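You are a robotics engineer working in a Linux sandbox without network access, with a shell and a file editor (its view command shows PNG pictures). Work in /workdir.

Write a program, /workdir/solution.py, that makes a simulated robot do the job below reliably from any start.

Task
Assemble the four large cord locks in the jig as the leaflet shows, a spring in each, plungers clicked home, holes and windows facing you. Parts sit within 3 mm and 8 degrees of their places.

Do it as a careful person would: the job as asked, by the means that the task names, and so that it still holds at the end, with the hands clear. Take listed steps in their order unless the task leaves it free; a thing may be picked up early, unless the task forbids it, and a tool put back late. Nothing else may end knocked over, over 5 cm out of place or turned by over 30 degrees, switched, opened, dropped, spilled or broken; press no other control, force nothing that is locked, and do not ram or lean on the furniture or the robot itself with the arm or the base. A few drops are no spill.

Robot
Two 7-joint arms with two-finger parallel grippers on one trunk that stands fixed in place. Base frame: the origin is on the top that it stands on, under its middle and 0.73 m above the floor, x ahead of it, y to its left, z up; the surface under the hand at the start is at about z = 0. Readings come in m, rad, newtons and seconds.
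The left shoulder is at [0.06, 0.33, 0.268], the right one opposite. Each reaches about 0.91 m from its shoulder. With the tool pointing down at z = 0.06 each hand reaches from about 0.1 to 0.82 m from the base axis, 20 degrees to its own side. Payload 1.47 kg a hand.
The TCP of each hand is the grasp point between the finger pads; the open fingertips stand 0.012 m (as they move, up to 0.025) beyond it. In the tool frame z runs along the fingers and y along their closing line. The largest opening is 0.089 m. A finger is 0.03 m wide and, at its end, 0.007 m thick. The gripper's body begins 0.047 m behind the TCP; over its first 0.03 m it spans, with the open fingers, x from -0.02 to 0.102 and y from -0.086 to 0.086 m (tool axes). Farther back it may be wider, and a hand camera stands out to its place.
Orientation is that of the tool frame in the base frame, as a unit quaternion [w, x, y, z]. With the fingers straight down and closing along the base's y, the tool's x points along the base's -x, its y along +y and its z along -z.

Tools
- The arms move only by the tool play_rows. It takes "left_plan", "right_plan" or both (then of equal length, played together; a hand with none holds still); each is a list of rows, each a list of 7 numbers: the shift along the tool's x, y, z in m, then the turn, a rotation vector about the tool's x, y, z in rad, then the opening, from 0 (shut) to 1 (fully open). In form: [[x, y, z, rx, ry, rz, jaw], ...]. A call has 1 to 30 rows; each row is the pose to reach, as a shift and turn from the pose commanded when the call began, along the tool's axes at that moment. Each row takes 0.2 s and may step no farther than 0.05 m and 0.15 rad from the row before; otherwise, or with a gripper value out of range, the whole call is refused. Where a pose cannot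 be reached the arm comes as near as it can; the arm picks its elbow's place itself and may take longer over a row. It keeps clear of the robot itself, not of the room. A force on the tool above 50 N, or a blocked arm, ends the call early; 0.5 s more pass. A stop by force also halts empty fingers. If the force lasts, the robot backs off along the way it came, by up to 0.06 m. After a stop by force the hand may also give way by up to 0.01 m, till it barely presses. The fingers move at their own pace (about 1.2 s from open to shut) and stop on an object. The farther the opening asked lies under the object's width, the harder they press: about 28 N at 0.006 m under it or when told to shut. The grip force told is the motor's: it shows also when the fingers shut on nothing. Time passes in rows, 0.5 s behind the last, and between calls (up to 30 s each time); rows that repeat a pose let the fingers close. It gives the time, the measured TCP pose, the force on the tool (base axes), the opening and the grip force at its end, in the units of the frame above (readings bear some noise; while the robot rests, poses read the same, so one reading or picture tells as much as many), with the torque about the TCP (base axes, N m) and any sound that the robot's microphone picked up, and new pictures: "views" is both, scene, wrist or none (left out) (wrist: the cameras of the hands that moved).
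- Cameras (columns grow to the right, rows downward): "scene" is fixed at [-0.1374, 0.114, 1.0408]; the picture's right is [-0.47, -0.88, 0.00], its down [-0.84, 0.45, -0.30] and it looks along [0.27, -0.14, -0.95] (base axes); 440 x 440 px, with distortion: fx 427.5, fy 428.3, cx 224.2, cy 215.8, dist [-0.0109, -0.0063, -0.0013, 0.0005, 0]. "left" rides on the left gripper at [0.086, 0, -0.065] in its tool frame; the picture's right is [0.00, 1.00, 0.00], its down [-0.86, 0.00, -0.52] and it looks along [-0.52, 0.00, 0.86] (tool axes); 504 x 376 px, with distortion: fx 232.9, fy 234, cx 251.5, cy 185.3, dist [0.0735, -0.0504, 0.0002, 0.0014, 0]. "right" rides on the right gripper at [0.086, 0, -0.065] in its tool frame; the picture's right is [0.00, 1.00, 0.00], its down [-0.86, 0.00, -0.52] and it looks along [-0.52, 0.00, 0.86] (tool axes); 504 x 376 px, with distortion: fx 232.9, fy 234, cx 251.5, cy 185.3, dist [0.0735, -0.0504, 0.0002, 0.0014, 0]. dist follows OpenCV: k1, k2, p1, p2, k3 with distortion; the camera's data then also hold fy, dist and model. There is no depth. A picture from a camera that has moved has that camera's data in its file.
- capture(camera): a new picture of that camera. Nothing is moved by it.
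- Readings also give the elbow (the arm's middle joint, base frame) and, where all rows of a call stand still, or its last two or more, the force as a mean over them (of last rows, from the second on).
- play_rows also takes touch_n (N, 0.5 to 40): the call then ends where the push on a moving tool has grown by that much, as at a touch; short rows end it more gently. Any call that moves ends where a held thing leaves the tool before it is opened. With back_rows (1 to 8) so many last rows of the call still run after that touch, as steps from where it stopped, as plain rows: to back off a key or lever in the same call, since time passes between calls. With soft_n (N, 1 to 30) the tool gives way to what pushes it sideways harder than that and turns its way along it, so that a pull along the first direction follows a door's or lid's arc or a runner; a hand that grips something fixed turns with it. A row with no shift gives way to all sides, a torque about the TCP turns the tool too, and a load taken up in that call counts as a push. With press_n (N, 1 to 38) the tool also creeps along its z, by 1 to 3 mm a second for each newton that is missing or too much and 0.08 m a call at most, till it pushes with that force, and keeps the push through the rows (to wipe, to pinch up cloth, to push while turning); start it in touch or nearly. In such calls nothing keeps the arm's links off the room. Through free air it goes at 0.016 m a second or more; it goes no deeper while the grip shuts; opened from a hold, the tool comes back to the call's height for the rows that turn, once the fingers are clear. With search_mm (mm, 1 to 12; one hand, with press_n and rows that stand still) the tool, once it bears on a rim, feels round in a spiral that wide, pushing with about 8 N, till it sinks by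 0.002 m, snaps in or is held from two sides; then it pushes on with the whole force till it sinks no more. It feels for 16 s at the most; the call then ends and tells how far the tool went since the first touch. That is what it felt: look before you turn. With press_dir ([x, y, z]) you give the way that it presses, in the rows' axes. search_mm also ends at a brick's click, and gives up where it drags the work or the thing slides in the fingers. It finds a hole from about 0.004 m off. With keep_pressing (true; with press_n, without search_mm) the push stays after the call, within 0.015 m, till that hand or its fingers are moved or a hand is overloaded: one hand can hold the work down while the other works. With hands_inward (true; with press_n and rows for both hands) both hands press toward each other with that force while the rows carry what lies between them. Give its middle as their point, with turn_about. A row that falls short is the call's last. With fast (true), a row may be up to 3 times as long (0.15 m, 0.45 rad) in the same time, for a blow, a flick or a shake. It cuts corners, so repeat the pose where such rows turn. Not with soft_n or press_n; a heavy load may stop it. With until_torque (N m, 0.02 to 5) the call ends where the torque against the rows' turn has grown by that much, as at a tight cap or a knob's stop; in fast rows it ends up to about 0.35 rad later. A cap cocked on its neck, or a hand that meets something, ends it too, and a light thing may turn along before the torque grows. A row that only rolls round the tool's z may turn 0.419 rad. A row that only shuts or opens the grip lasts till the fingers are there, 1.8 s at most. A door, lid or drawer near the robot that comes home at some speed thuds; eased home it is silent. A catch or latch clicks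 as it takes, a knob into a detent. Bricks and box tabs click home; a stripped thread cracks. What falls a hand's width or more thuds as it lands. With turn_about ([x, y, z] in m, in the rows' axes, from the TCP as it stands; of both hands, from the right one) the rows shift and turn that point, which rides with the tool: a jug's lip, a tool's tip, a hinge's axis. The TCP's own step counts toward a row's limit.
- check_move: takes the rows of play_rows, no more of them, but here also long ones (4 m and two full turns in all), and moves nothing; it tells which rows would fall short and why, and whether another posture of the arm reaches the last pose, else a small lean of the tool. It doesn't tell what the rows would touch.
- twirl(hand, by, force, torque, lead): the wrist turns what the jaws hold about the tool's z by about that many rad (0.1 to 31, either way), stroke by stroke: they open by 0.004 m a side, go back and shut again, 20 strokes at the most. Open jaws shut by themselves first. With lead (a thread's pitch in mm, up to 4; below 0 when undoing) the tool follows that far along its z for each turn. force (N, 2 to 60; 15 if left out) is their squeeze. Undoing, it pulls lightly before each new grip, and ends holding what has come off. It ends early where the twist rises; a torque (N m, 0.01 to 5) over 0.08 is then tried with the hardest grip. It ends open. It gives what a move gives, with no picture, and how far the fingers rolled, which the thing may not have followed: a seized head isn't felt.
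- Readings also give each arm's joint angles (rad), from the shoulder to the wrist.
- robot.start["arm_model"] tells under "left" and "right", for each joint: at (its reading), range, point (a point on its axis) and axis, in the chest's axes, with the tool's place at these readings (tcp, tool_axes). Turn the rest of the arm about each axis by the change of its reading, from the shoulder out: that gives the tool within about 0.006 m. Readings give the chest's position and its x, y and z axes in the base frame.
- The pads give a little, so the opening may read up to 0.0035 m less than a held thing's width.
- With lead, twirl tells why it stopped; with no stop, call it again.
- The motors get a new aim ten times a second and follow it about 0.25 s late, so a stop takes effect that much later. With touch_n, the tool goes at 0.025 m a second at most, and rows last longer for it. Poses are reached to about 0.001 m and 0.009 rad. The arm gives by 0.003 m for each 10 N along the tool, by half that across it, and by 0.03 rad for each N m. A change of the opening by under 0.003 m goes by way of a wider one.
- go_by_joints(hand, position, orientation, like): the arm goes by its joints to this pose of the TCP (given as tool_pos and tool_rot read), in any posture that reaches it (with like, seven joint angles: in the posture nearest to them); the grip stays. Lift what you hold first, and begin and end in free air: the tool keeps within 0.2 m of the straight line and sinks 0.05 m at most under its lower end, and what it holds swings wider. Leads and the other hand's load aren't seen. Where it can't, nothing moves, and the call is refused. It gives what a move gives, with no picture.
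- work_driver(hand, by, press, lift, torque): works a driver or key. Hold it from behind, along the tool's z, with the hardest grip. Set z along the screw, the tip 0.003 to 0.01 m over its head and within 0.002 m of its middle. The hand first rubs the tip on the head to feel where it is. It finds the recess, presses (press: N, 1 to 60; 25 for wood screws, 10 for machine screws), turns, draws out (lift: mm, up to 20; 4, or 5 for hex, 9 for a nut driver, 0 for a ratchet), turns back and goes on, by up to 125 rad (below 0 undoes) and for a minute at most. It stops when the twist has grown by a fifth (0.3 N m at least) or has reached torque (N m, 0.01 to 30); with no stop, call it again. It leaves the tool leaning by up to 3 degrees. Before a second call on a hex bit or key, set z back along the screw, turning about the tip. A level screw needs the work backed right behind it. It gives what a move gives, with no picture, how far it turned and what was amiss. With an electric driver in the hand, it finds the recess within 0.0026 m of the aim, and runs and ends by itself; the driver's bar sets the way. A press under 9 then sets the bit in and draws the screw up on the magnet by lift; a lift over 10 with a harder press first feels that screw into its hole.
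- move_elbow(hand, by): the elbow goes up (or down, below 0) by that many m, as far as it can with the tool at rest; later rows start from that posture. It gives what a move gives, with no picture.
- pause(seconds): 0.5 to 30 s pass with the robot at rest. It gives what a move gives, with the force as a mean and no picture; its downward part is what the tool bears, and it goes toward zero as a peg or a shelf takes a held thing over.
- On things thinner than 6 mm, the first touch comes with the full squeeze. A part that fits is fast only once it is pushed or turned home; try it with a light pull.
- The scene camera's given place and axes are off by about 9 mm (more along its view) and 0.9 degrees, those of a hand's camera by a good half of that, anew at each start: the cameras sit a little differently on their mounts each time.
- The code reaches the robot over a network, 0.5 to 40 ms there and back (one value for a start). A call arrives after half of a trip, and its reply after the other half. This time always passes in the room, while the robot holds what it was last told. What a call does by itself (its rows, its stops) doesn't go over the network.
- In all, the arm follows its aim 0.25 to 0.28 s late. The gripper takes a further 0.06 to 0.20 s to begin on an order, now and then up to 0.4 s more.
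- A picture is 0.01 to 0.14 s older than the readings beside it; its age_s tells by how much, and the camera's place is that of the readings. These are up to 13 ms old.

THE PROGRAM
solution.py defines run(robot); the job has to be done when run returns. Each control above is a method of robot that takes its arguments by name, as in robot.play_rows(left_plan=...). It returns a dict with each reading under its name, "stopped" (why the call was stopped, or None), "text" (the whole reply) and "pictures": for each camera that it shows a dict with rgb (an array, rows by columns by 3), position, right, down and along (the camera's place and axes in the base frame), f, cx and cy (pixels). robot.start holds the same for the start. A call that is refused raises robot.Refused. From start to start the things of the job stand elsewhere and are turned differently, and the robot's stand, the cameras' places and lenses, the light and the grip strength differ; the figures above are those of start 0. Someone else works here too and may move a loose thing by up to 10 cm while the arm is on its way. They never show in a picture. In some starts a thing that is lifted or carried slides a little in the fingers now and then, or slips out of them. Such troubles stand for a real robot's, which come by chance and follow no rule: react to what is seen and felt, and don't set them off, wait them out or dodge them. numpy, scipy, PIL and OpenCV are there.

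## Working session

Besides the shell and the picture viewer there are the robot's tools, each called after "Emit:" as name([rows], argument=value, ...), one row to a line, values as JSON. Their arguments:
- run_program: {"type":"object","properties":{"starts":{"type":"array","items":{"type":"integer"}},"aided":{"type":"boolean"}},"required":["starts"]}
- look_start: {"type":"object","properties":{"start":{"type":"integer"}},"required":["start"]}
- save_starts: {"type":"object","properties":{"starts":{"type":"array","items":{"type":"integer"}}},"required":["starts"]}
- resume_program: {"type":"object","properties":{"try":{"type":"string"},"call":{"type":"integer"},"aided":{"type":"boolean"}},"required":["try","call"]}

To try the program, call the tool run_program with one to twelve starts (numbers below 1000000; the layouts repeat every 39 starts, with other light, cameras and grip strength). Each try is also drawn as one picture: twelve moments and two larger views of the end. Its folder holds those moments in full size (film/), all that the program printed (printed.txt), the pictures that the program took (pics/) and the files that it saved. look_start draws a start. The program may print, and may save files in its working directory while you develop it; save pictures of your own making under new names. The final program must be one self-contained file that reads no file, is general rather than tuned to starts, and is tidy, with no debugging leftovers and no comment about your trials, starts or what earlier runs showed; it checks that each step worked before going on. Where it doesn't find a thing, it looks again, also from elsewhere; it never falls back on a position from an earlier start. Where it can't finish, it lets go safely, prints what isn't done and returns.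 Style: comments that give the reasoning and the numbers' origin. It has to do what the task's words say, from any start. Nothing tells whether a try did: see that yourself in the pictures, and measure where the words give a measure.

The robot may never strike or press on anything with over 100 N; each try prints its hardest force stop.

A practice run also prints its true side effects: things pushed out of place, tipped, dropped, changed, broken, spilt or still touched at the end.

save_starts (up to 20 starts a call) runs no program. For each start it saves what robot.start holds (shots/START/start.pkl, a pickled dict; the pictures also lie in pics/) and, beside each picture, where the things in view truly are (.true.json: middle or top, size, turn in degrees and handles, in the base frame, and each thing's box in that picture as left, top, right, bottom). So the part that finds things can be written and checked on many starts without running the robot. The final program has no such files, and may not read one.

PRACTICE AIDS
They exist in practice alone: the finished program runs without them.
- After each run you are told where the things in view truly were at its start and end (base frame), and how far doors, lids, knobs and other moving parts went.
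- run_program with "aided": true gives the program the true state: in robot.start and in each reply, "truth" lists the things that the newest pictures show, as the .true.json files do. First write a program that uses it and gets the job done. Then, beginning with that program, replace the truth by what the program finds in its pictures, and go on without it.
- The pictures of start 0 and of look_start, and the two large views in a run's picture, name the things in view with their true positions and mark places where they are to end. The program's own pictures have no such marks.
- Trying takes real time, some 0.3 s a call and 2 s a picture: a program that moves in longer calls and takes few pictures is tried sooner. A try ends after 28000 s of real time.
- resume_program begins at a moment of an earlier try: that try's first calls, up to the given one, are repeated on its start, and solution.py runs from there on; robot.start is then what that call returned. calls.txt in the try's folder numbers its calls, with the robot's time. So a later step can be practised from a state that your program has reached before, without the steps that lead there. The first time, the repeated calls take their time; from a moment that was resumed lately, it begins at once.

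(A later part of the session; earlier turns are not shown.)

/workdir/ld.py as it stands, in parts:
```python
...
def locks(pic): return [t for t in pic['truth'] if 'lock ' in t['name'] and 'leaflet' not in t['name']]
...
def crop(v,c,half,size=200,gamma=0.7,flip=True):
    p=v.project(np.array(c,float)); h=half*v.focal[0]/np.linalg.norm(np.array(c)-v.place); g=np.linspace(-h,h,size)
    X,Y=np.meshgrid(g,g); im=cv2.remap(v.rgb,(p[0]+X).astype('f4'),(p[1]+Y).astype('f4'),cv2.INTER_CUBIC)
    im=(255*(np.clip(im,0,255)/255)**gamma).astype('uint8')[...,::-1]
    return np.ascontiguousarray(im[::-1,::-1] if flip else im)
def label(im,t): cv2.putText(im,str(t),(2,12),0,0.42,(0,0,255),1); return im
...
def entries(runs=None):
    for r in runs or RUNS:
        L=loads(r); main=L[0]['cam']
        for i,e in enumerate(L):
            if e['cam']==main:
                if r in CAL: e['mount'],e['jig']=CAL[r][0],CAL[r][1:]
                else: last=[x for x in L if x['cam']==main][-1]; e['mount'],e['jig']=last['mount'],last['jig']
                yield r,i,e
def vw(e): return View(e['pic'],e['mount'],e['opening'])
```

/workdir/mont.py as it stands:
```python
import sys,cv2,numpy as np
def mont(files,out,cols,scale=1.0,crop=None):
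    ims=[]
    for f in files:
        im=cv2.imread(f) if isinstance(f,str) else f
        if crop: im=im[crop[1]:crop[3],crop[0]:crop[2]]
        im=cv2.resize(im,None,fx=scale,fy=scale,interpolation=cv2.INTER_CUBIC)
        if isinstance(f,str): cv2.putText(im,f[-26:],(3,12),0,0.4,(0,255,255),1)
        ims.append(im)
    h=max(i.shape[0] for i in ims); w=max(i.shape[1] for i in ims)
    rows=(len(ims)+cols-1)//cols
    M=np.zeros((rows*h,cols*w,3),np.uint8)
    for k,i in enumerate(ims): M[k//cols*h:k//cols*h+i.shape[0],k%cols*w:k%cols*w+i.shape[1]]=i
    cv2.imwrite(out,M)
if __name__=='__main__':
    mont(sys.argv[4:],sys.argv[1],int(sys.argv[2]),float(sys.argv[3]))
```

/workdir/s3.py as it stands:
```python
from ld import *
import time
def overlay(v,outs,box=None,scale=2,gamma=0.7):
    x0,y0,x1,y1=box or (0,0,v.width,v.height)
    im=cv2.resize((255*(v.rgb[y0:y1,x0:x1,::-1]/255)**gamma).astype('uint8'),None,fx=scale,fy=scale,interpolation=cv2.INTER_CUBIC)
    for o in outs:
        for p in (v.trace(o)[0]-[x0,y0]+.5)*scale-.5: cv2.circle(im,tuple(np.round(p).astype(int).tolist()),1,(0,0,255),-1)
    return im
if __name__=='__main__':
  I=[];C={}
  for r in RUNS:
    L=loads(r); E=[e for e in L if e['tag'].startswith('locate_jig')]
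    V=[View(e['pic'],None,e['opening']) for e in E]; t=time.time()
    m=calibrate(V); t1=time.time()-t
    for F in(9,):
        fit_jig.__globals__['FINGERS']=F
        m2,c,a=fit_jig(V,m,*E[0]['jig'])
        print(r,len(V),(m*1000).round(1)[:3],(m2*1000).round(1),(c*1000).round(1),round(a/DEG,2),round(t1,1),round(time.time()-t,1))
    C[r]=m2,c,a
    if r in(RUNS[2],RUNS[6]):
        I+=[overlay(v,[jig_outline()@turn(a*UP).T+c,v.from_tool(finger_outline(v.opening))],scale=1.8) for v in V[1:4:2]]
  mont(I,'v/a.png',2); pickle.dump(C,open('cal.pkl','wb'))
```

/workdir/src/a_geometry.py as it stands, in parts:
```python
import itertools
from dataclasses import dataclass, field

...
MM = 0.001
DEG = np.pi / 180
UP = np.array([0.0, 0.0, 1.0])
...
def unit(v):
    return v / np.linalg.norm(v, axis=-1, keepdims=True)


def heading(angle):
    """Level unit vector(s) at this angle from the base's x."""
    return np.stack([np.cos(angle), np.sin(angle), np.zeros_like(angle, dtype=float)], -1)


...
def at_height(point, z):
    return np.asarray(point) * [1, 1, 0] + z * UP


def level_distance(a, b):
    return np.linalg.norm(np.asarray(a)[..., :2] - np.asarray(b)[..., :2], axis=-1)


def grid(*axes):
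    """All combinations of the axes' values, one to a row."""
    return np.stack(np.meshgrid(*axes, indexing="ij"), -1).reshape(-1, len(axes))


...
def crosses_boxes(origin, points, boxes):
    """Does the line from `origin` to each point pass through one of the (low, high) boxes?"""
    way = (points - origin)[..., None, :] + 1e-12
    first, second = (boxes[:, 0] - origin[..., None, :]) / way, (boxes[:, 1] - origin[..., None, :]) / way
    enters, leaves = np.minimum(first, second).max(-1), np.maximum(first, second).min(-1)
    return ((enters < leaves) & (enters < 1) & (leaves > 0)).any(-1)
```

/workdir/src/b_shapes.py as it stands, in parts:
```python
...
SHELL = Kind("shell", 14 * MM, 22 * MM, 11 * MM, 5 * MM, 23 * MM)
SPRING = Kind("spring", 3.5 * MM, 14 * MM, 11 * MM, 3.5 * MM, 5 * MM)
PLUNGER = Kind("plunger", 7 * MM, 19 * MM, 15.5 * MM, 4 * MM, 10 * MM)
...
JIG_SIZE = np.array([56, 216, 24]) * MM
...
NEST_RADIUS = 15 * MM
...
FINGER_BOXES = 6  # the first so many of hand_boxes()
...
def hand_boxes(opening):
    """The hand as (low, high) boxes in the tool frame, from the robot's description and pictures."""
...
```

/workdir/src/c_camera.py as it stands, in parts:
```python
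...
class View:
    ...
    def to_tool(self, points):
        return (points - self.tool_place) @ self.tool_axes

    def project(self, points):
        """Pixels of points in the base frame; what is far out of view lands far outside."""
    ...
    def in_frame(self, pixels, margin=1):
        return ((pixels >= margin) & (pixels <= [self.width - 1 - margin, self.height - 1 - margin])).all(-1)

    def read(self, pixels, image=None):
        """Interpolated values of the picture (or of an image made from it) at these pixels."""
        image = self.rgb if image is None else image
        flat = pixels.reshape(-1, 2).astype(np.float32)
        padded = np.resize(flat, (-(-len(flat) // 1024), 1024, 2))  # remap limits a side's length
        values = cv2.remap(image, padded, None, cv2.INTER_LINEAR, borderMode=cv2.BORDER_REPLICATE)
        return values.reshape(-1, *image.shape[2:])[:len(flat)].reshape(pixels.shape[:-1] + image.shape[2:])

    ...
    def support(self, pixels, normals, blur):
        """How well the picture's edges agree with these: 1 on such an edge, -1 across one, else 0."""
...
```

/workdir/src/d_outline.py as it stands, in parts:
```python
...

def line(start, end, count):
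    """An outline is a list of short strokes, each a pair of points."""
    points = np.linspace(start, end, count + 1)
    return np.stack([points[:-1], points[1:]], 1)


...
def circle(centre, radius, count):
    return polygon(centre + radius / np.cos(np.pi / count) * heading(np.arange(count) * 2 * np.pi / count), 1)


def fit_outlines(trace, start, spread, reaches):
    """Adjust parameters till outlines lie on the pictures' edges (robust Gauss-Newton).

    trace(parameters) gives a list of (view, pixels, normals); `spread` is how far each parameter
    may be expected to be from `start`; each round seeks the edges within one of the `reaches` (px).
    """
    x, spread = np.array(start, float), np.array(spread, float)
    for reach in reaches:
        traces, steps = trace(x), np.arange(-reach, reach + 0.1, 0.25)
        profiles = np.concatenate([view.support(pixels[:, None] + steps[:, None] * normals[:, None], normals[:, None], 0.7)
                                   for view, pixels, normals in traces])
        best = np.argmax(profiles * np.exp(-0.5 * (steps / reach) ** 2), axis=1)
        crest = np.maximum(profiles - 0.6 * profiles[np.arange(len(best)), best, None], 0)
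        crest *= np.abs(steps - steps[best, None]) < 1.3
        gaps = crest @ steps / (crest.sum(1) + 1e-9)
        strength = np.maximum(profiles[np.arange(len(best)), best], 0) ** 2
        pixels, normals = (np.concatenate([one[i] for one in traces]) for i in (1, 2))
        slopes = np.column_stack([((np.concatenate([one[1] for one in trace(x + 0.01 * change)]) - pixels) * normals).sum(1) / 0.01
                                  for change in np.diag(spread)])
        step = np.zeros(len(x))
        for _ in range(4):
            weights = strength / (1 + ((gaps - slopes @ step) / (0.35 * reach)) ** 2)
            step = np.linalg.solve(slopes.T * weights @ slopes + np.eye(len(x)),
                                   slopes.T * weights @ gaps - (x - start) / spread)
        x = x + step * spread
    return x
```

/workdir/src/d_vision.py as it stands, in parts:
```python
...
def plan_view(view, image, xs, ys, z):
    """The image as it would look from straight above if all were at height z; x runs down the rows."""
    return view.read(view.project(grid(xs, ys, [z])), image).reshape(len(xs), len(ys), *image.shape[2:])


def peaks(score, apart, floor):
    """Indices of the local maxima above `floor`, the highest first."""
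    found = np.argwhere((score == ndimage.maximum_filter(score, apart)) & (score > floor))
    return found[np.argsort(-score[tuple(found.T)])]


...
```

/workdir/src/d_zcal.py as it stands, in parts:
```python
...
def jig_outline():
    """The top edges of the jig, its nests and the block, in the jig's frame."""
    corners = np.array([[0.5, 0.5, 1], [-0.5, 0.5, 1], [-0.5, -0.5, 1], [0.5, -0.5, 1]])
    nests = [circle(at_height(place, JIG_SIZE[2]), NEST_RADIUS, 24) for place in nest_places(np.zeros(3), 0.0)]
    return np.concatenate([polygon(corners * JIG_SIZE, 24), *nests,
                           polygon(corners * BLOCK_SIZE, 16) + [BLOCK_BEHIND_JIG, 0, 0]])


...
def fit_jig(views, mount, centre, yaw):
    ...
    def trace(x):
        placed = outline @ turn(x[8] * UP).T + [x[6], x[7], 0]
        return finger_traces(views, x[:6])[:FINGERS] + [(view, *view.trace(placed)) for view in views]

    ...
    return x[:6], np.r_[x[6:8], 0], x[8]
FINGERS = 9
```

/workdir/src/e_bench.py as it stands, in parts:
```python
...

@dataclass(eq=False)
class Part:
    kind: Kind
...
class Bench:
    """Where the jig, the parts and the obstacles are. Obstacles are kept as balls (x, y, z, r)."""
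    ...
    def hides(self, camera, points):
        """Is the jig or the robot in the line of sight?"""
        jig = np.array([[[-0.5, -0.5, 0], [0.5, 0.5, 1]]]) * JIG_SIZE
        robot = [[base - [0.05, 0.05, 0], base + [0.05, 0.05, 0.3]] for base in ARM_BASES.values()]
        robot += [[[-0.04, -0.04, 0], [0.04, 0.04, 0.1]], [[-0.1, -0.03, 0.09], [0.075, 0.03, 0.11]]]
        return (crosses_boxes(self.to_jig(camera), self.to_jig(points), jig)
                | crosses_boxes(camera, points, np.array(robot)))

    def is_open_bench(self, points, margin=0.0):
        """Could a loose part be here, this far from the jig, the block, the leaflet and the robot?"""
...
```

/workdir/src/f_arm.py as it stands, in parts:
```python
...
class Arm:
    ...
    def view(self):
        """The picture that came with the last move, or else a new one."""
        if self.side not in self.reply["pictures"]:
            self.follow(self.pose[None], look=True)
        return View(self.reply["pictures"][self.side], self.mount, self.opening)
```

```bash
cd /workdir && cat ld.py s2.py s4.py; ls runs; ls v
```

```text
import glob,pickle,sys
exec(''.join(open(f).read() for f in sorted(glob.glob('/workdir/src/*.py'))))
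from mont import mont
np.set_printoptions(suppress=True,precision=4,linewidth=200)
def load(n): return pickle.load(open(glob.glob(f'/workdir/runs/{int(n):03d}_*/log.pkl')[0],'rb'))
def locks(pic): return [t for t in pic['truth'] if 'lock ' in t['name'] and 'leaflet' not in t['name']]
def loads(name): return pickle.load(open(f'/workdir/runs/{name}/log.pkl','rb'))
def crop(v,c,half,size=200,gamma=0.7,flip=True):
    p=v.project(np.array(c,float)); h=half*v.focal[0]/np.linalg.norm(np.array(c)-v.place); g=np.linspace(-h,h,size)
    X,Y=np.meshgrid(g,g); im=cv2.remap(v.rgb,(p[0]+X).astype('f4'),(p[1]+Y).astype('f4'),cv2.INTER_CUBIC)
    im=(255*(np.clip(im,0,255)/255)**gamma).astype('uint8')[...,::-1]
    return np.ascontiguousarray(im[::-1,::-1] if flip else im)
def label(im,t): cv2.putText(im,str(t),(2,12),0,0.42,(0,0,255),1); return im
RUNS=['010_start47','010_start61','011_start41','011_start43','011_start54','011_start55','011_start60','011_start62']
def true_part(e,kind,c,tol=0.015):
    T=[t for t in locks(e['pic']) if kind in t['name'] and level_distance(t['centre'],c)<tol]
    return T[0] if T else None
import os
CAL=pickle.load(open('/workdir/cal.pkl','rb')) if os.path.exists('/workdir/cal.pkl') else {}
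def entries(runs=None):
    for r in runs or RUNS:
        L=loads(r); main=L[0]['cam']
        for i,e in enumerate(L):
            if e['cam']==main:
                if r in CAL: e['mount'],e['jig']=CAL[r][0],CAL[r][1:]
                else: last=[x for x in L if x['cam']==main][-1]; e['mount'],e['jig']=last['mount'],last['jig']
                yield r,i,e
def vw(e): return View(e['pic'],e['mount'],e['opening'])
from ld import *
kind,tag,step=sys.argv[1],sys.argv[2],int(sys.argv[3])
I=[]
for r,i,e in entries():
        if any(x in e['tag'] for x in tag.split(',')) and e['part'] and e['part'][0]==kind:
            v=vw(e); c=e['part'][2] if not e['held'] or 'pick' in e['tag'] else v.from_tool(e['held'][0]); t=true_part(e,kind,c)
            if t is None: continue
            el=np.degrees(np.arctan2(v.place[2]-c[2],level_distance(v.place,c))); rel=wrap((t['yaw']+90)*DEG-bearing(v.place-c),np.pi)/DEG
            I.append(label(crop(v,t['centre'],float(sys.argv[4]),180,0.7),f"{r[-2:]} #{i} el{el:.0f} d{np.linalg.norm(v.place-c)*1000:.0f} y{rel:.0f}"))
print(len(I)); mont(I[::step][:50],'v/a.png',10)
from ld import *
from s3 import overlay
def arc(centre,u,v,r,n,a=0,b=2*np.pi):
    t=np.linspace(a,b,n+1)[:,None]; p=centre+r*(np.cos(t)*u+np.sin(t)*v); return np.stack([p[:-1],p[1:]],1)
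def pl(c,cam,g):
    r,zc,rb,z0=g*MM; to=unit(cam-c); side=unit(np.cross(UP,to)); near=np.cross(side,UP)
    return np.concatenate([arc(c+zc*UP,side,near,r,16,np.pi,2*np.pi),line(c+rb*side+2*MM*UP,c+rb*side+15*MM*UP,10),line(c-rb*side+2*MM*UP,c-rb*side+15*MM*UP,10),arc(c+z0*UP,side,near,rb,12,0,np.pi)])
def sh(c,cam,g):
    R,zc,rr,zr=g*MM; c0=c+zc*UP; d=np.linalg.norm(cam-c0); to=(cam-c0)/d; side=unit(np.cross(UP,to))
    l=arc(c0+to*R*R/d,side,np.cross(to,side),R*np.sqrt(1-R*R/d/d),48)
    k=np.abs(arc(to*.014**2/d,side,np.cross(to,side),.0138,48).mean(1)[:,2])<0.0098
    return np.concatenate([l[k],arc(c+zr*UP,side,np.cross(side,UP),rr,20)])
for kind,f,g0,sp in(('plunger',pl,np.array([7,18,6.9,0.]),[1,1,1,.001]),('shell',sh,np.array([14,11,7.4,21.]),[1,1,1,1])):
    D=[]
    for r,i,e in entries():
        if ('inspect' in e['tag'] or 'pick' in e['tag']) and e['part'] and e['part'][0]==kind:
            v=vw(e); t=true_part(e,kind,e['part'][2])
            if t is None or t['tilt']>3: continue
            c=at_height(t['centre'],0); S=grid(np.arange(-4,4.1,.5),np.arange(-4,4.1,.5),[0])*MM
            sc=v.support(*v.trace(f(c,v.place,g0)+S[:,None,None]),1.4).mean(1); c=c+S[sc.argmax()]
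            if sc.max()>0.45: D.append([v,c,t,r,i,e['tag'],sc.max()])
    g=g0
    for it in range(3):
        for d in D: d[1]=np.r_[fit_outlines(lambda x:[(d[0],*d[0].trace(f(np.r_[x,0],d[0].place,g)))],d[1][:2],[.002,.002],(2,1.5)),0]
        g=fit_outlines(lambda x:[(d[0],*d[0].trace(f(d[1],d[0].place,x))) for d in D],g,sp,(2,1.5)); print(kind,len(D),g)
    # unwrap
    U=[];I=[]
    for v,c,t,r,i,tag,sc in D:
        a=(t['yaw']+90)*DEG; a=bearing(v.place-c)+wrap(a-bearing(v.place-c),np.pi)
        if 'inspect' in tag and abs(a-bearing(v.place-c))<25*DEG:
            G=grid(np.arange(23,-1,-.1),np.arange(-10,10,.1))*MM
            dep=np.full(len(G),5.8*MM) if kind=='plunger' else np.sqrt(np.maximum((g[0]*MM)**2-G[:,1]**2-(G[:,0]-g[1]*MM)**2,0))
            P=c+G[:,:1]*UP+G[:,1:]*heading(a+np.pi/2)+dep[:,None]*heading(a)
            im=(255*(v.colours(P).reshape(240,200,3)[...,::-1]/255)**.6).astype('uint8').copy()
            im[10::20,::20]=(0,0,255); im[11::20,::20]=(0,0,255); im[30::100,100]=(0,255,0); U.append(label(im,f'{r[-2:]} {i} {(a-bearing(v.place-c))/DEG:.0f}'))
    mont(U[:18],f'v/{kind}.png',9)
    print(np.round([d[6] for d in D],2))
import cv2
mont([cv2.imread('v/plunger.png'),cv2.imread('v/shell.png')],'v/a.png',1)
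002_start1
004_start0
005_start0
006_start0
007_start0
008_start0
009_start0
010_start47
010_start54
010_start61
011_start41
011_start43
011_start54
011_start55
011_start60
011_start62
012_start41
013_start55
014_start55
015_start60
016_start55
a.png
b.png
c.png
d.png
plunger.png
shell.png
```

View /workdir/v/a.png

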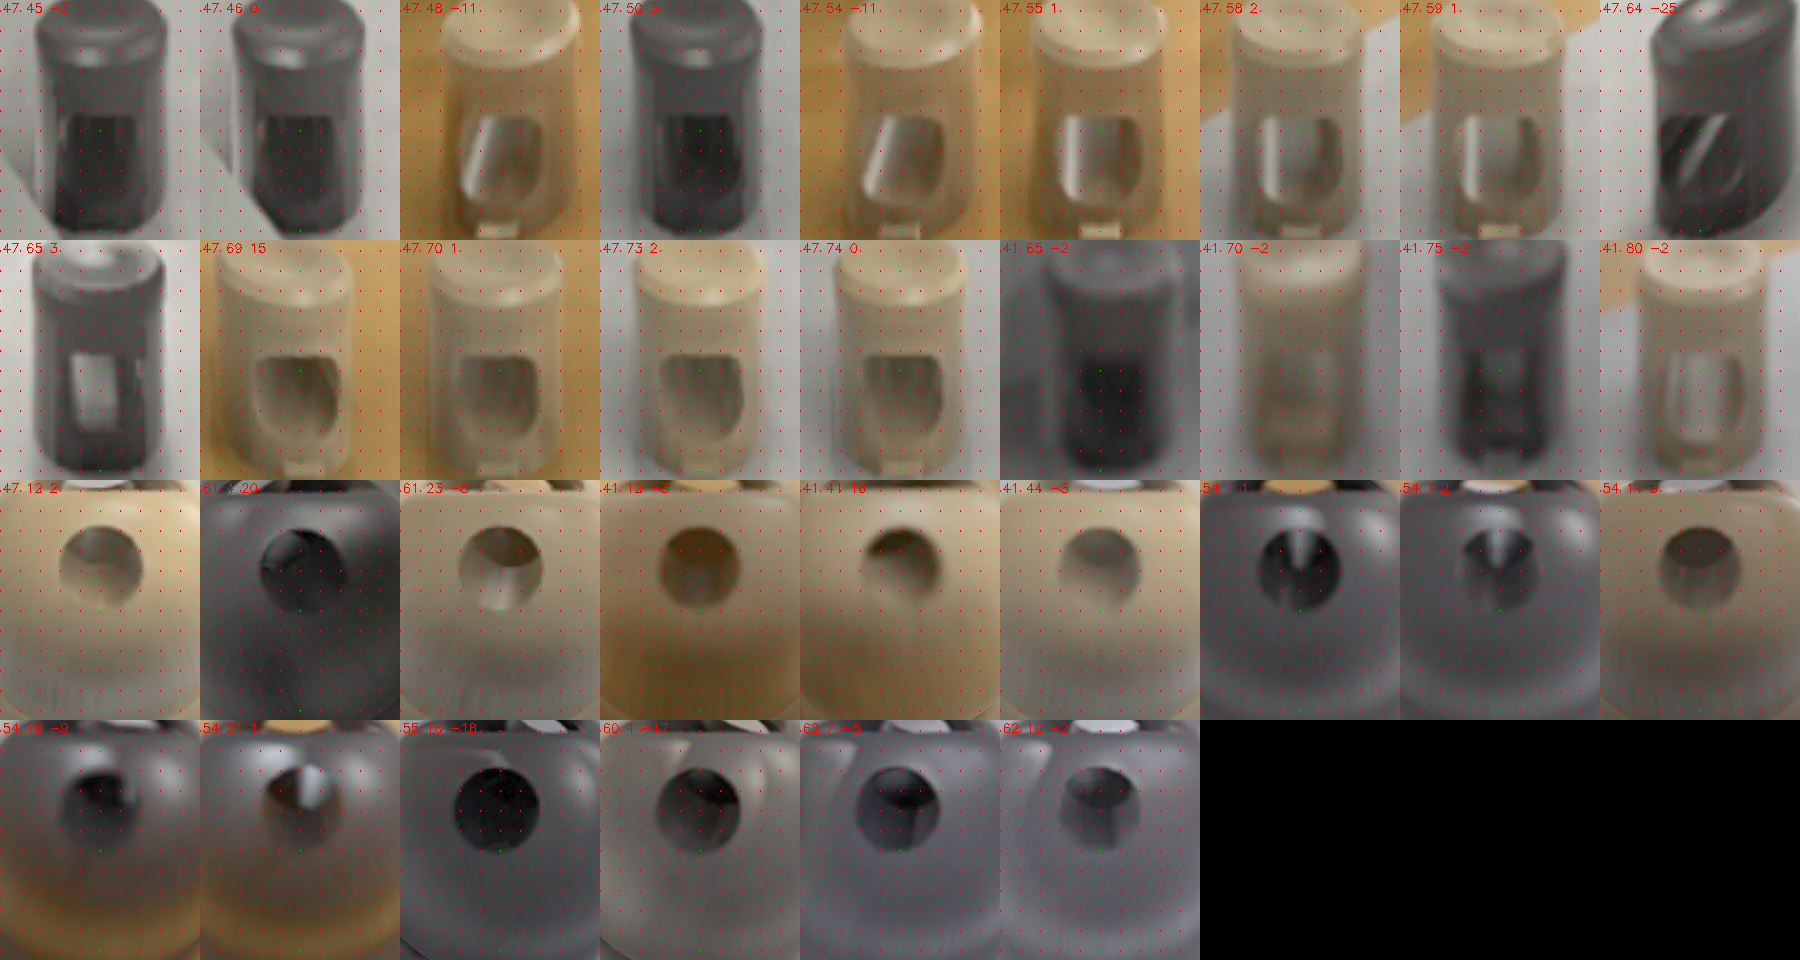

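```bash
cd /workdir && cat > s5.py <<'EOF'
from ld import *
I=[]
for r,i,e in entries():
    if e['held']: continue
    v=vw(e)
    for t in locks(e['pic']):
        c=np.array(t['centre'])
        if 'spring' in t['name'] and c[2]<0.012 and v.in_frame(v.project(c),20) and v.project(c)[1]<220:
            d=np.linalg.norm(v.place-c); el=np.degrees(np.arctan2(v.place[2]-c[2],level_distance(v.place,c)))
            if d<0.33: I.append((d,label(crop(v,c,0.022,150,0.8),f"{r[-2:]} #{i} e{el:.0f} d{d*1000:.0f}")))
I.sort(key=lambda a:a[0]); print(len(I))
idx=np.linspace(0,len(I)-1,72).astype(int)
mont([I[k][1] for k in idx],'v/a.png',12)
EOF
python s5.py
```

```text
241
```

View /workdir/v/a.png

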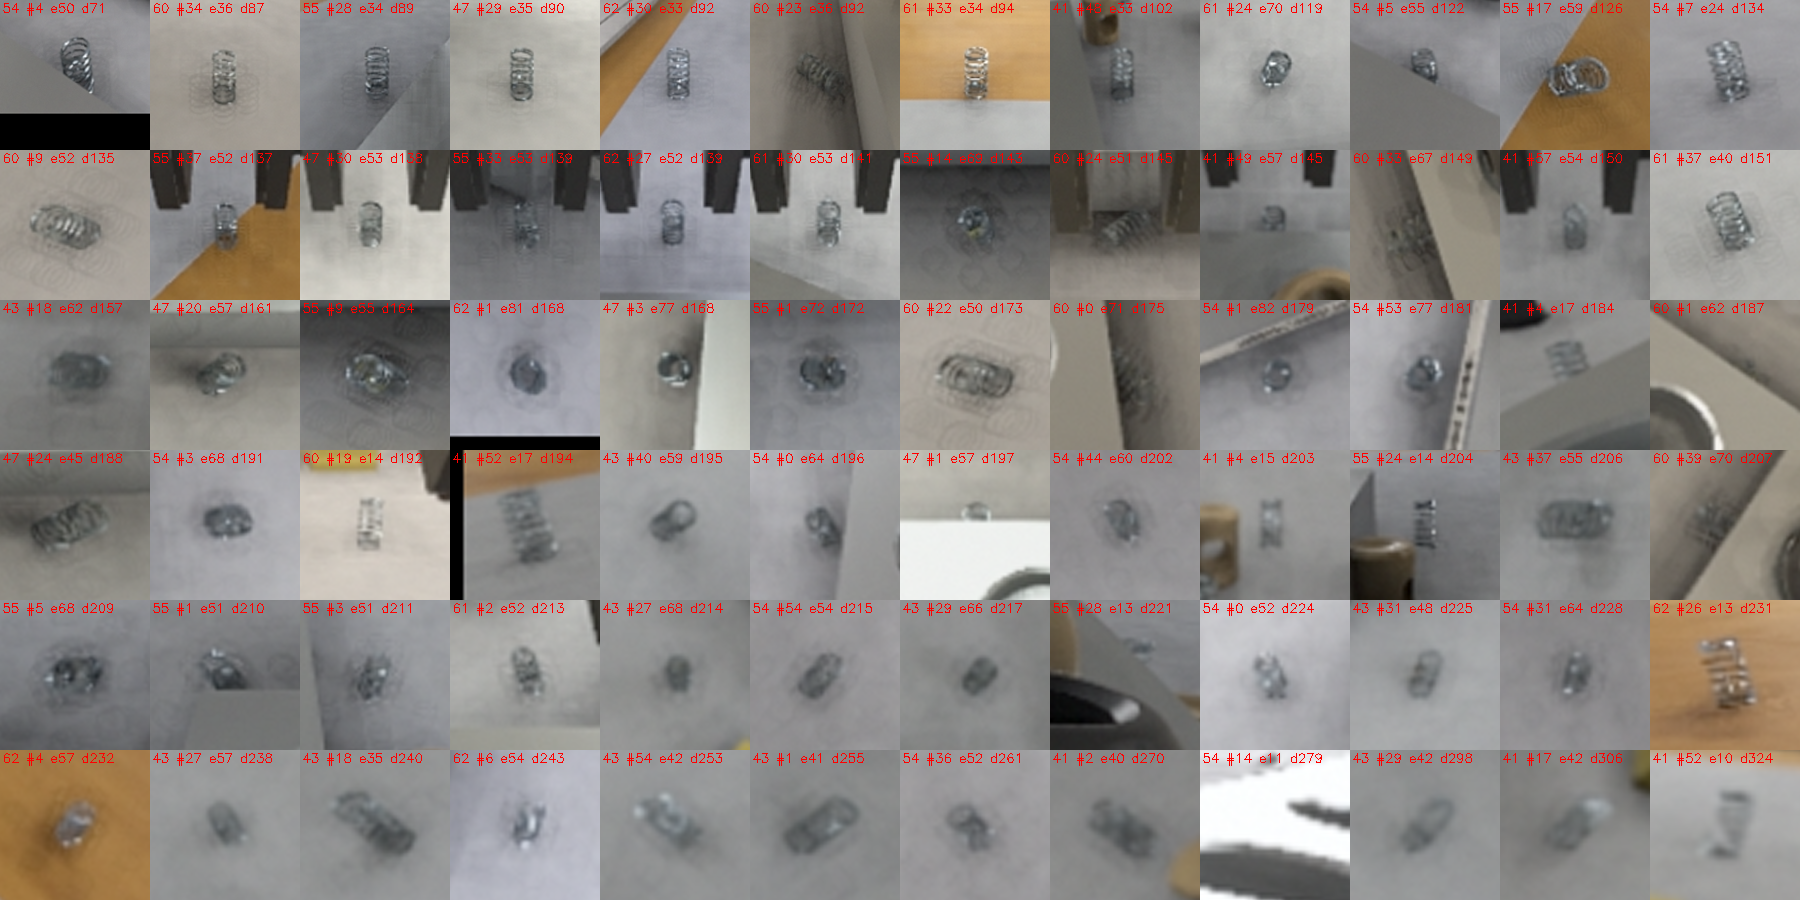

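```bash
cd /workdir && python - <<'EOF'
import re
# Part moves to its own source file, with a hole direction
s=open('src/e_bench.py').read()
a=s.index('@dataclass(eq=False)\nclass Part:'); b=s.index('@dataclass(eq=False)\nclass Nest:')
s=s[:a]+s[b:]
open('src/e_bench.py','w').write(s)
s=open('src/d_zcal.py').read().replace('[:FINGERS]','').replace('FINGERS = 9\n','')
s=s.replace("circle(at_height(place, JIG_SIZE[2]), NEST_RADIUS, 24)","arc(at_height(place, JIG_SIZE[2]), NEST_RADIUS * np.eye(3)[:2], 24)")
open('src/d_zcal.py','w').write(s)
s=open('src/d_outline.py').read()
a=s.index('def line('); b=s.index('def fit_outlines')
s=s[:a]+'''def strokes(points):
    """An outline is a list of short strokes, each a pair of points."""
    return np.stack([points[..., :-1, :], points[..., 1:, :]], -2)


def line(start, end, count):
    return strokes(np.linspace(start, end, count + 1))


def polygon(corners, count):
    return np.concatenate([line(a, b, count) for a, b in zip(corners, np.roll(corners, -1, axis=0))])


def arc(centre, radii, count, extent=2 * np.pi):
    """From the first of two radius vectors round by way of the second; the strokes' middles lie on it."""
    return strokes(centre + heading(np.linspace(0, extent, count + 1))[:, :2] @ radii / np.cos(extent / count / 2))


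'''+s[b:]
open('src/d_outline.py','w').write(s)
s=open('src/a_geometry.py').read().replace("import dataclass, field","import dataclass, field, replace")
open('src/a_geometry.py','w').write(s)
EOF
cat > src/d_part.py <<'EOF'


# ---------------------------------------------------------------- the parts' shapes

@dataclass(eq=False)
class Part:
    kind: Kind
    colour: str | None
    centre: np.ndarray
    axis: np.ndarray = field(default_factory=UP.copy)  # from its foot to its top
    hole: np.ndarray | None = None                      # along the cord hole or window, either way

    def __str__(self):
        return f"{self.colour or 'steel'} {self.kind.name}"

    @property
    def upright(self):
        return self.axis[2] > np.cos(15 * DEG)

    def spot(self, height):
        """The point of its axis that lies this far above its foot."""
        return self.centre + (height - self.kind.height / 2) * self.axis

    def balls(self):
        radius, height = self.kind.radius, self.kind.height
        heights = [height / 2] if self.kind is SHELL else np.linspace(radius / 2, height - radius / 2, 4)
        return np.array([[*self.spot(h), radius] for h in heights])

    def facing(self, camera):
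        """Unit vectors: to the camera, sideways as seen from it, and to it square to the axis."""
        sight = unit(camera - self.centre)
        side = unit(np.cross(self.axis, sight) + 1e-9)
        return sight, side, np.cross(side, self.axis)

    def silhouette(self, camera, grown=0.0):
        sight, side, near = self.facing(camera)
        radius, half = self.kind.radius - 0.15 * MM + grown, self.kind.height / 2
        if self.kind is SHELL:  # a ball, less its two flats
            sine = radius / np.linalg.norm(camera - self.centre)
            rim = arc(radius * sine * sight, radius * np.sqrt(1 - sine ** 2) * np.array([side, np.cross(sight, side)]), 40)
            return self.centre + rim[np.abs(rim.mean(1) @ self.axis) < half - 1 * MM]
        foot, top = self.spot(-grown), self.spot(2 * half + grown - (self.kind is PLUNGER) * MM)  # its cap is domed
        near = near * np.sign(sight @ self.axis)
        count = 2 + int(8 * np.linalg.norm(np.cross(sight, self.axis)))
        return np.concatenate([arc(top, radius * np.array([side, -near]), 10, np.pi),
                               arc(foot, radius * np.array([side, near]), 10, np.pi),
                               *(line(foot + sign * radius * side, top + sign * radius * side, count) for sign in (1, -1))])

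    def mouth(self):
        """The inner edge of the chamfer round a shell's bore."""
        return arc(self.spot(20.7 * MM), 7.2 * MM * np.array(self.facing(self.centre + [1, 2, 3])[1:]), 20)

    def hole_edges(self, holes):
        """The edge of the cord hole or window at the end of each of these directions, and its outward normals."""
        sideways, up, _ = heading(np.linspace(0, 2 * np.pi, 25)).T
        if self.kind is SHELL:  # round, 3.2 mm above the ball's centre
            sideways, up = 4.2 * sideways, 3.2 + 4.2 * up
            out = np.sqrt(13.9 ** 2 - sideways ** 2 - up ** 2)
        else:  # square above and rounded below, in a flat
            sideways, up = np.clip(WINDOW[0] * sideways, -WINDOW[1], WINDOW[1]), np.clip(WINDOW[2] + WINDOW[0] * up, WINDOW[3], WINDOW[4])
            out = np.minimum(WINDOW[5], np.sqrt(6.8 ** 2 - sideways ** 2))
        frames = np.stack([holes, np.cross(self.axis, holes), np.broadcast_to(self.axis, holes.shape)], -2)
        edges = strokes(np.c_[out, sideways, up] @ frames) * MM
        normals = edges.mean(-2) if self.kind is SHELL else edges.mean(-2) - (edges.mean(-2) @ self.axis)[..., None] * self.axis
        return self.centre + edges, unit(normals)


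WINDOW = np.array([5.0, 4.0, -2.0, -6.8, 1.8, 5.8])
EOF
cat > src/e_see.py <<'EOF'


# ---------------------------------------------------------------- seeing parts

def hidden(view, bench, points):
    """Which points are behind the fingers, the jig or the robot, or out of the picture?"""
    fingers = hand_boxes(view.opening)[:FINGER_BOXES]
    return (crosses_boxes(view.to_tool(view.place), view.to_tool(points), fingers) | bench.hides(view.place, points)
            | ~view.in_frame(view.project(points), 3))


def unevenness(view, near):
    """How much each pixel differs from the ground round it. A median over three widths of a spring wipes it out."""
    size = 8 * int(6 * SPRING.radius * view.focal[0] / np.linalg.norm(view.place - near) / 8 + 1) + 1
    if ("uneven", size) not in view.fields:
        ground = np.log(cv2.medianBlur(view.rgb.astype(np.uint8), size).astype(np.float32) + 10)
        view.fields["uneven", size] = cv2.GaussianBlur(np.abs(cv2.GaussianBlur(view.logs, (0, 0), 0.5) - ground).mean(-1), (0, 0), 0.7)
    return view.fields["uneven", size]


def fits(view, bench, part, shifts):
    """How well the part, shifted by each of these, explains the picture: 0 is not at all, 1 is perfectly."""
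    def shown(outline):
        return outline[~hidden(view, bench, outline.mean(1))] + shifts[:, None, None], len(outline)

    if part.kind is not SPRING:
        outline, count = shown(part.silhouette(view.place))
        return view.support(*view.trace(outline), 1.4).sum(1) / max(outline.shape[1], 0.75 * count)
    # A spring has no clean edge: it is a busy patch on plain ground.
    image, blur = unevenness(view, part.centre), np.linalg.norm(view.place - part.centre) / view.focal[0]
    levels = []
    for grown in (-0.7 * MM, -2.3 * MM, 0.7 * MM + 1.5 * blur):
        outline, count = shown(part.silhouette(view.place, grown))
        if outline.shape[1] < 0.5 * count:
            return np.zeros(len(shifts))
        levels.append(np.sqrt(view.read(view.project(outline.mean(2)), image)).mean(1))
    inside = 0.7 * levels[0] + 0.3 * levels[1]
    return 1.6 * (inside - levels[2]) / (inside + 0.05)


def slide(view, bench, part, reach, step):
    """The part moved over the bench to where it fits best, and that fit."""
    span = np.arange(-reach, reach + step / 2, step)
    shifts = grid(span, span, [0.0])
    scores = fits(view, bench, part, shifts)
    return scores.max(), replace(part, centre=part.centre + shifts[np.argmax(scores)])


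def resting(view, kind, point, axis):
    """A part of this kind at rest on the bench, on the line of sight through `point`."""
    height = kind.height / 2 if abs(axis[2]) > 0.5 else kind.radius
    return Part(kind, None, point + (view.place - point) * (height - point[2]) / (view.place[2] - point[2]), axis)


def blobs(view, bench):
    """Points of the open bench at which the picture changes in every direction, as it does at a thing."""
    step, height, reach = 1.25 * MM, 7 * MM, 0.28
    xs, ys = (view.place[i] + np.arange(-reach, reach, step) for i in (0, 1))
    plan = plan_view(view, cv2.GaussianBlur(view.logs, (0, 0), 0.8), xs, ys, height)
    down, right = np.gradient(cv2.GaussianBlur(plan, (0, 0), 0.8), axis=(0, 1))
    a, b, c = (cv2.GaussianBlur(product.mean(-1), (0, 0), 3 * MM / step) for product in (down ** 2, down * right, right ** 2))
    weaker = np.sqrt(np.maximum((a + c) / 2 - np.hypot((a - c) / 2, b), 0))
    found = peaks(weaker, 9, BLOB_FLOOR)
    points = np.c_[xs[found[:, 0]], ys[found[:, 1]], np.full(len(found), height)]
    steep = view.place[2] - height > 0.3 * level_distance(points, view.place)
    keep = steep & bench.is_open_bench(points) & ~hidden(view, bench, points) & (level_distance(points, view.place) < reach - 0.01)
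    return points[keep], weaker[tuple(found.T)][keep]


BLOB_FLOOR = 0.004
EOF
cat > s6.py <<'EOF'
from ld import *
import time
rows=[];N=[];t0=time.time()
for r,i,e in entries():
    if e['held'] or not any(k in e['tag'] for k in('locate','somewhere','inspect')): continue
    v=vw(e); b=Bench(*e['jig']); P,W=blobs(v,b); T=[t for t in locks(e['pic']) if t['centre'][2]<0.016]
    used=np.zeros(len(P),bool)
    for t in T:
        c=np.array(t['centre']); kind={'shell':SHELL,'spring':SPRING,'plunger':PLUNGER}[t['name'].split()[-1]]
        q=c+(v.place-c)*(0.007-c[2])/(v.place[2]-c[2]); dd=level_distance(P,q); used|=dd<kind.radius+0.015
        if hidden(v,b,c[None])[0] or not v.in_frame(v.project(c),15) or v.place[2]<0.33*level_distance(c,v.place) or level_distance(c,v.place)>0.26: continue
        near=dd<kind.radius+0.004
        rows.append((kind.name,np.linalg.norm(c-v.place),W[near].max() if near.any() else 0,dd.min() if len(P) else 1,r,i))
    N.append([(W[~used]>f).sum() for f in(0.004,0.006,0.008,0.01,0.015)])
print(time.time()-t0,len(N),np.mean(N,0),np.max(N,0))
for k in('shell','plunger','spring'):
    for lo,hi in((0,.12),(.12,.2),(.2,.25),(.25,.4)):
        R=[x for x in rows if x[0]==k and lo<x[1]<=hi]
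        print(k,lo,len(R),np.percentile([x[2] for x in R],[0,5,10,25,50]),np.percentile([x[3] for x in R],[50,90,97])*1000)
print([x for x in rows if x[2]==0])
EOF
python s6.py
```

```text
31.453794479370117 370 [105.7189  62.1514  46.2     36.5459  21.9946] [258 243 234 229 181]
shell 0 40 [0.     0.0257 0.0441 0.1045 0.1407] [ 8.2317 15.07   17.4138]
shell 0.12 27 [0.0129 0.0336 0.056  0.1377 0.1706] [ 4.205   9.3312 12.2037]
shell 0.2 48 [0.0924 0.0984 0.1114 0.1253 0.1509] [ 7.144  10.3064 10.7408]
shell 0.25 24 [0.0783 0.0908 0.1019 0.1415 0.153 ] [ 8.0026 11.2459 11.4715]
plunger 0 41 [0.     0.066  0.0689 0.0766 0.0944] [ 6.1335  9.3814 10.8614]
plunger 0.12 75 [0.     0.     0.0252 0.0554 0.0894] [ 6.1285 10.8499 17.6561]
plunger 0.2 89 [0.     0.0427 0.0515 0.0793 0.1017] [ 6.3247 10.0048 11.1732]
plunger 0.25 83 [0.     0.0488 0.0547 0.0677 0.0836] [ 4.6219 10.399  11.9864]
spring 0 28 [0. 0. 0. 0. 0.] [ 8.4006 10.929  12.4846]
spring 0.12 51 [0.     0.     0.     0.     0.0514] [ 4.7111 12.2268 23.8233]
spring 0.2 64 [0.     0.0292 0.0379 0.0487 0.055 ] [3.9802 6.3499 6.9482]
spring 0.25 55 [0. 0. 0. 0. 0.] [ 7.794   9.9336 11.5575]
[('plunger', np.float64(0.1652927158251283), 0, np.float64(0.013021384130220887), '010_start47', 4), ('spring', np.float64(0.06205825609263347), 0, np.float64(0.0075547130512292095), '010_start47', 12), ('spring', np.float64(0.09006948602238007), 0, np.float64(0.010641735467019044), '010_start47', 25), ('spring', np.float64(0.09042292521636762), 0, np.float64(0.010706333271789832), '010_start47', 29), ('spring', np.float64(0.2660117419152194), 0, np.float64(0.008940768292991582), '010_start61', 1), ('spring', np.float64(0.30684740170511393), 0, np.float64(0.009887333181168469), '010_start61', 1), ('spring', np.float64(0.2848554341735004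), 0, np.float64(0.00823954545589208), '010_start61', 3), ('spring', np.float64(0.14912965887953541), 0, np.float64(0.02300485442187896), '010_start61', 8), ('spring', np.float64(0.28377863101432294), 0, np.float64(0.009009020574348426), '010_start61', 18), ('spring', np.float64(0.14505072825713405), 0, np.float64(0.009482084789940825), '010_start61', 27), ('spring', np.float64(0.19879175657172293), 0, np.float64(0.012226823017101814), '010_start61', 27), ('spring', np.float64(0.1355461356878317), 0, np.float64(0.009995975527715447), '010_start61', 28), ('spring', np.float64(0.18271592484326052), 0, np.float64(0.012026997106554554), '010_start61', 28), ('spring', np.float64(0.0936511322712728), 0, np.float64(0.01327114881125068), '010_start61', 29), ('spring', np.float64(0.09360262360196535), 0, np.float64(0.008306782314721544), '010_start61', 33), ('spring', np.float64(0.15129696215627492), 0, np.float64(0.009077838120730581), '010_start61', 37), ('plunger', np.float64(0.22312240127810287), 0, np.float64(0.01571466836080603), '010_start61', 37), ('spring', np.float64(0.2976630932141481), 0, np.float64(0.011878299490792846), '011_start41', 1), ('spring', np.float64(0.2971910053025085), 0, np.float64(0.008755214613386018), '011_start41', 3), ('spring', np.float64(0.1837878567005196), 0, np.float64(0.025310624078160773), '011_start41', 4), ('plunger', np.float64(0.28689906567251067), 0, np.float64(0.012414678579224691), '011_start41', 16), ('spring', np.float64(0.30980992337945), 0, np.float64(0.009493138433093608), '011_start41', 24), ('spring', np.float64(0.29353915396956465), 0, np.float64(0.007562622016484023), '011_start41', 28), ('spring', np.float64(0.25442239574692405), 0, np.float64(0.008732953578942531), '011_start41', 35), ('spring', np.float64(0.2205781298171882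), 0, np.float64(0.008651718444412789), '011_start41', 35), ('spring', np.float64(0.25772203668891003), 0, np.float64(0.009840278248529517), '011_start41', 37), ('spring', np.float64(0.16513095717001364), 0, np.float64(0.007513781138730288), '011_start41', 48), ('spring', np.float64(0.10280439044444317), 0, np.float64(0.010442826250128892), '011_start41', 52), ('spring', np.float64(0.1942254955547249), 0, np.float64(0.02464184043872435), '011_start41', 52), ('spring', np.float64(0.10280001252502236), 0, np.float64(0.011407186373084586), '011_start41', 56), ('spring', np.float64(0.10199915820255302), 0, np.float64(0.009750889760415254), '011_start41', 60), ('spring', np.float64(0.28572983275986974), 0, np.float64(0.008510850769532822), '011_start43', 0), ('spring', np.float64(0.2547944776576323), 0, np.float64(0.008696831379538555), '011_start43', 1), ('spring', np.float64(0.27989961977243866), 0, np.float64(0.009777399669042446), '011_start43', 1), ('spring', np.float64(0.26012213861485084), 0, np.float64(0.008109959516300745), '011_start43', 2), ('spring', np.float64(0.25431058377855487), 0, np.float64(0.009384779780602339), '011_start43', 2), ('spring', np.float64(0.29048018373307605), 0, np.float64(0.0096153860669888), '011_start43', 3), ('spring', np.float64(0.2846221943673432), 0, np.float64(0.008086709252344238), '011_start43', 3), ('spring', np.float64(0.3140873740445119), 0, np.float64(0.010247587800024747), '011_start43', 20), ('spring', np.float64(0.29603745085448413), 0, np.float64(0.007582336243156522), '011_start43', 24), ('spring', np.float64(0.29094827600061673), 0, np.float64(0.00761809709583882), '011_start43', 27), ('spring', np.float64(0.2980713809466599), 0, np.float64(0.009869415304480742), '011_start43', 29), ('plunger', np.float64(0.2435414283618854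), 0, np.float64(0.012515927409170739), '011_start43', 53), ('spring', np.float64(0.27956819049081366), 0, np.float64(0.009964512849150547), '011_start43', 54), ('spring', np.float64(0.2529220260327603), 0, np.float64(0.00792252188823183), '011_start43', 54), ('plunger', np.float64(0.2583887046343848), 0, np.float64(0.013362835719215822), '011_start54', 0), ('spring', np.float64(0.1338761845690811), 0, np.float64(0.013783448020542996), '011_start54', 7), ('spring', np.float64(0.12533241033717638), 0, np.float64(0.00936778237359218), '011_start54', 14), ('plunger', np.float64(0.17880677611888682), 0, np.float64(0.012992738801125546), '011_start54', 14), ('spring', np.float64(0.33018662096445395), 0, np.float64(0.013097388697219865), '011_start54', 32), ('spring', np.float64(0.31034672555815396), 0, np.float64(0.007978505516533127), '011_start54', 36), ('spring', np.float64(0.25295677406791206), 0, np.float64(0.007793980689690003), '011_start54', 49), ('plunger', np.float64(0.27771445315804755), 0, np.float64(0.013924083138479473), '011_start54', 52), ('spring', np.float64(0.2935530678713712), 0, np.float64(0.011235647859692792), '011_start54', 56), ('spring', np.float64(0.19426117003111854), 0, np.float64(0.009035111756143363), '011_start55', 1), ('spring', np.float64(0.08980893489514367), 0, np.float64(0.009022295538257081), '011_start55', 24), ('spring', np.float64(0.18834624377536294), 0, np.float64(0.008419744697032215), '011_start60', 3), ('spring', np.float64(0.2940714681848155), 0, np.float64(0.011360848435691705), '011_start60', 3), ('shell', np.float64(0.07948891973615102), 0, np.float64(0.01912676260953056), '011_start60', 8), ('spring', np.float64(0.2559601329978606), 0, np.float64(0.008147096306423893), '011_start60', 17), ('spring', np.float64(0.0871502145488053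), 0, np.float64(0.008721012846482933), '011_start60', 26), ('spring', np.float64(0.08746446621958585), 0, np.float64(0.009359315597948042), '011_start60', 30), ('spring', np.float64(0.1307347420108611), 0, np.float64(0.013960287019623678), '011_start60', 30), ('plunger', np.float64(0.16658616130766066), 0, np.float64(0.013207814023242002), '011_start60', 30), ('spring', np.float64(0.08678555942809556), 0, np.float64(0.01072401270695212), '011_start60', 34), ('plunger', np.float64(0.26874945954229074), 0, np.float64(0.011483646411603165), '011_start60', 38), ('spring', np.float64(0.2721444041250767), 0, np.float64(0.008250514521598026), '011_start62', 1), ('spring', np.float64(0.30259744515031184), 0, np.float64(0.008882744297490032), '011_start62', 6), ('spring', np.float64(0.09166620703730036), 0, np.float64(0.009919683040542528), '011_start62', 30), ('spring', np.float64(0.09205139956920987), 0, np.float64(0.009175431648645588), '011_start62', 34), ('spring', np.float64(0.09328462451003376), 0, np.float64(0.012300121969960639), '011_start62', 37), ('plunger', np.float64(0.15464526468276582), 0, np.float64(0.02539871635118369), '011_start62', 37), ('spring', np.float64(0.0923646185483735), 0, np.float64(0.008494399006546251), '011_start62', 42), ('plunger', np.float64(0.1780398403361614), 0, np.float64(0.03129479677436114), '011_start62', 42), ('plunger', np.float64(0.16450077964157028), 0, np.float64(0.01578665939692681), '011_start62', 42), ('plunger', np.float64(0.08712474903724123), 0, np.float64(0.015578103518345349), '011_start62', 46), ('plunger', np.float64(0.17716666382192128), 0, np.float64(0.01818336567340054), '011_start62', 52), ('plunger', np.float64(0.2243544872914815), 0, np.float64(0.011550466900869114), '011_start62', 68)]
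```

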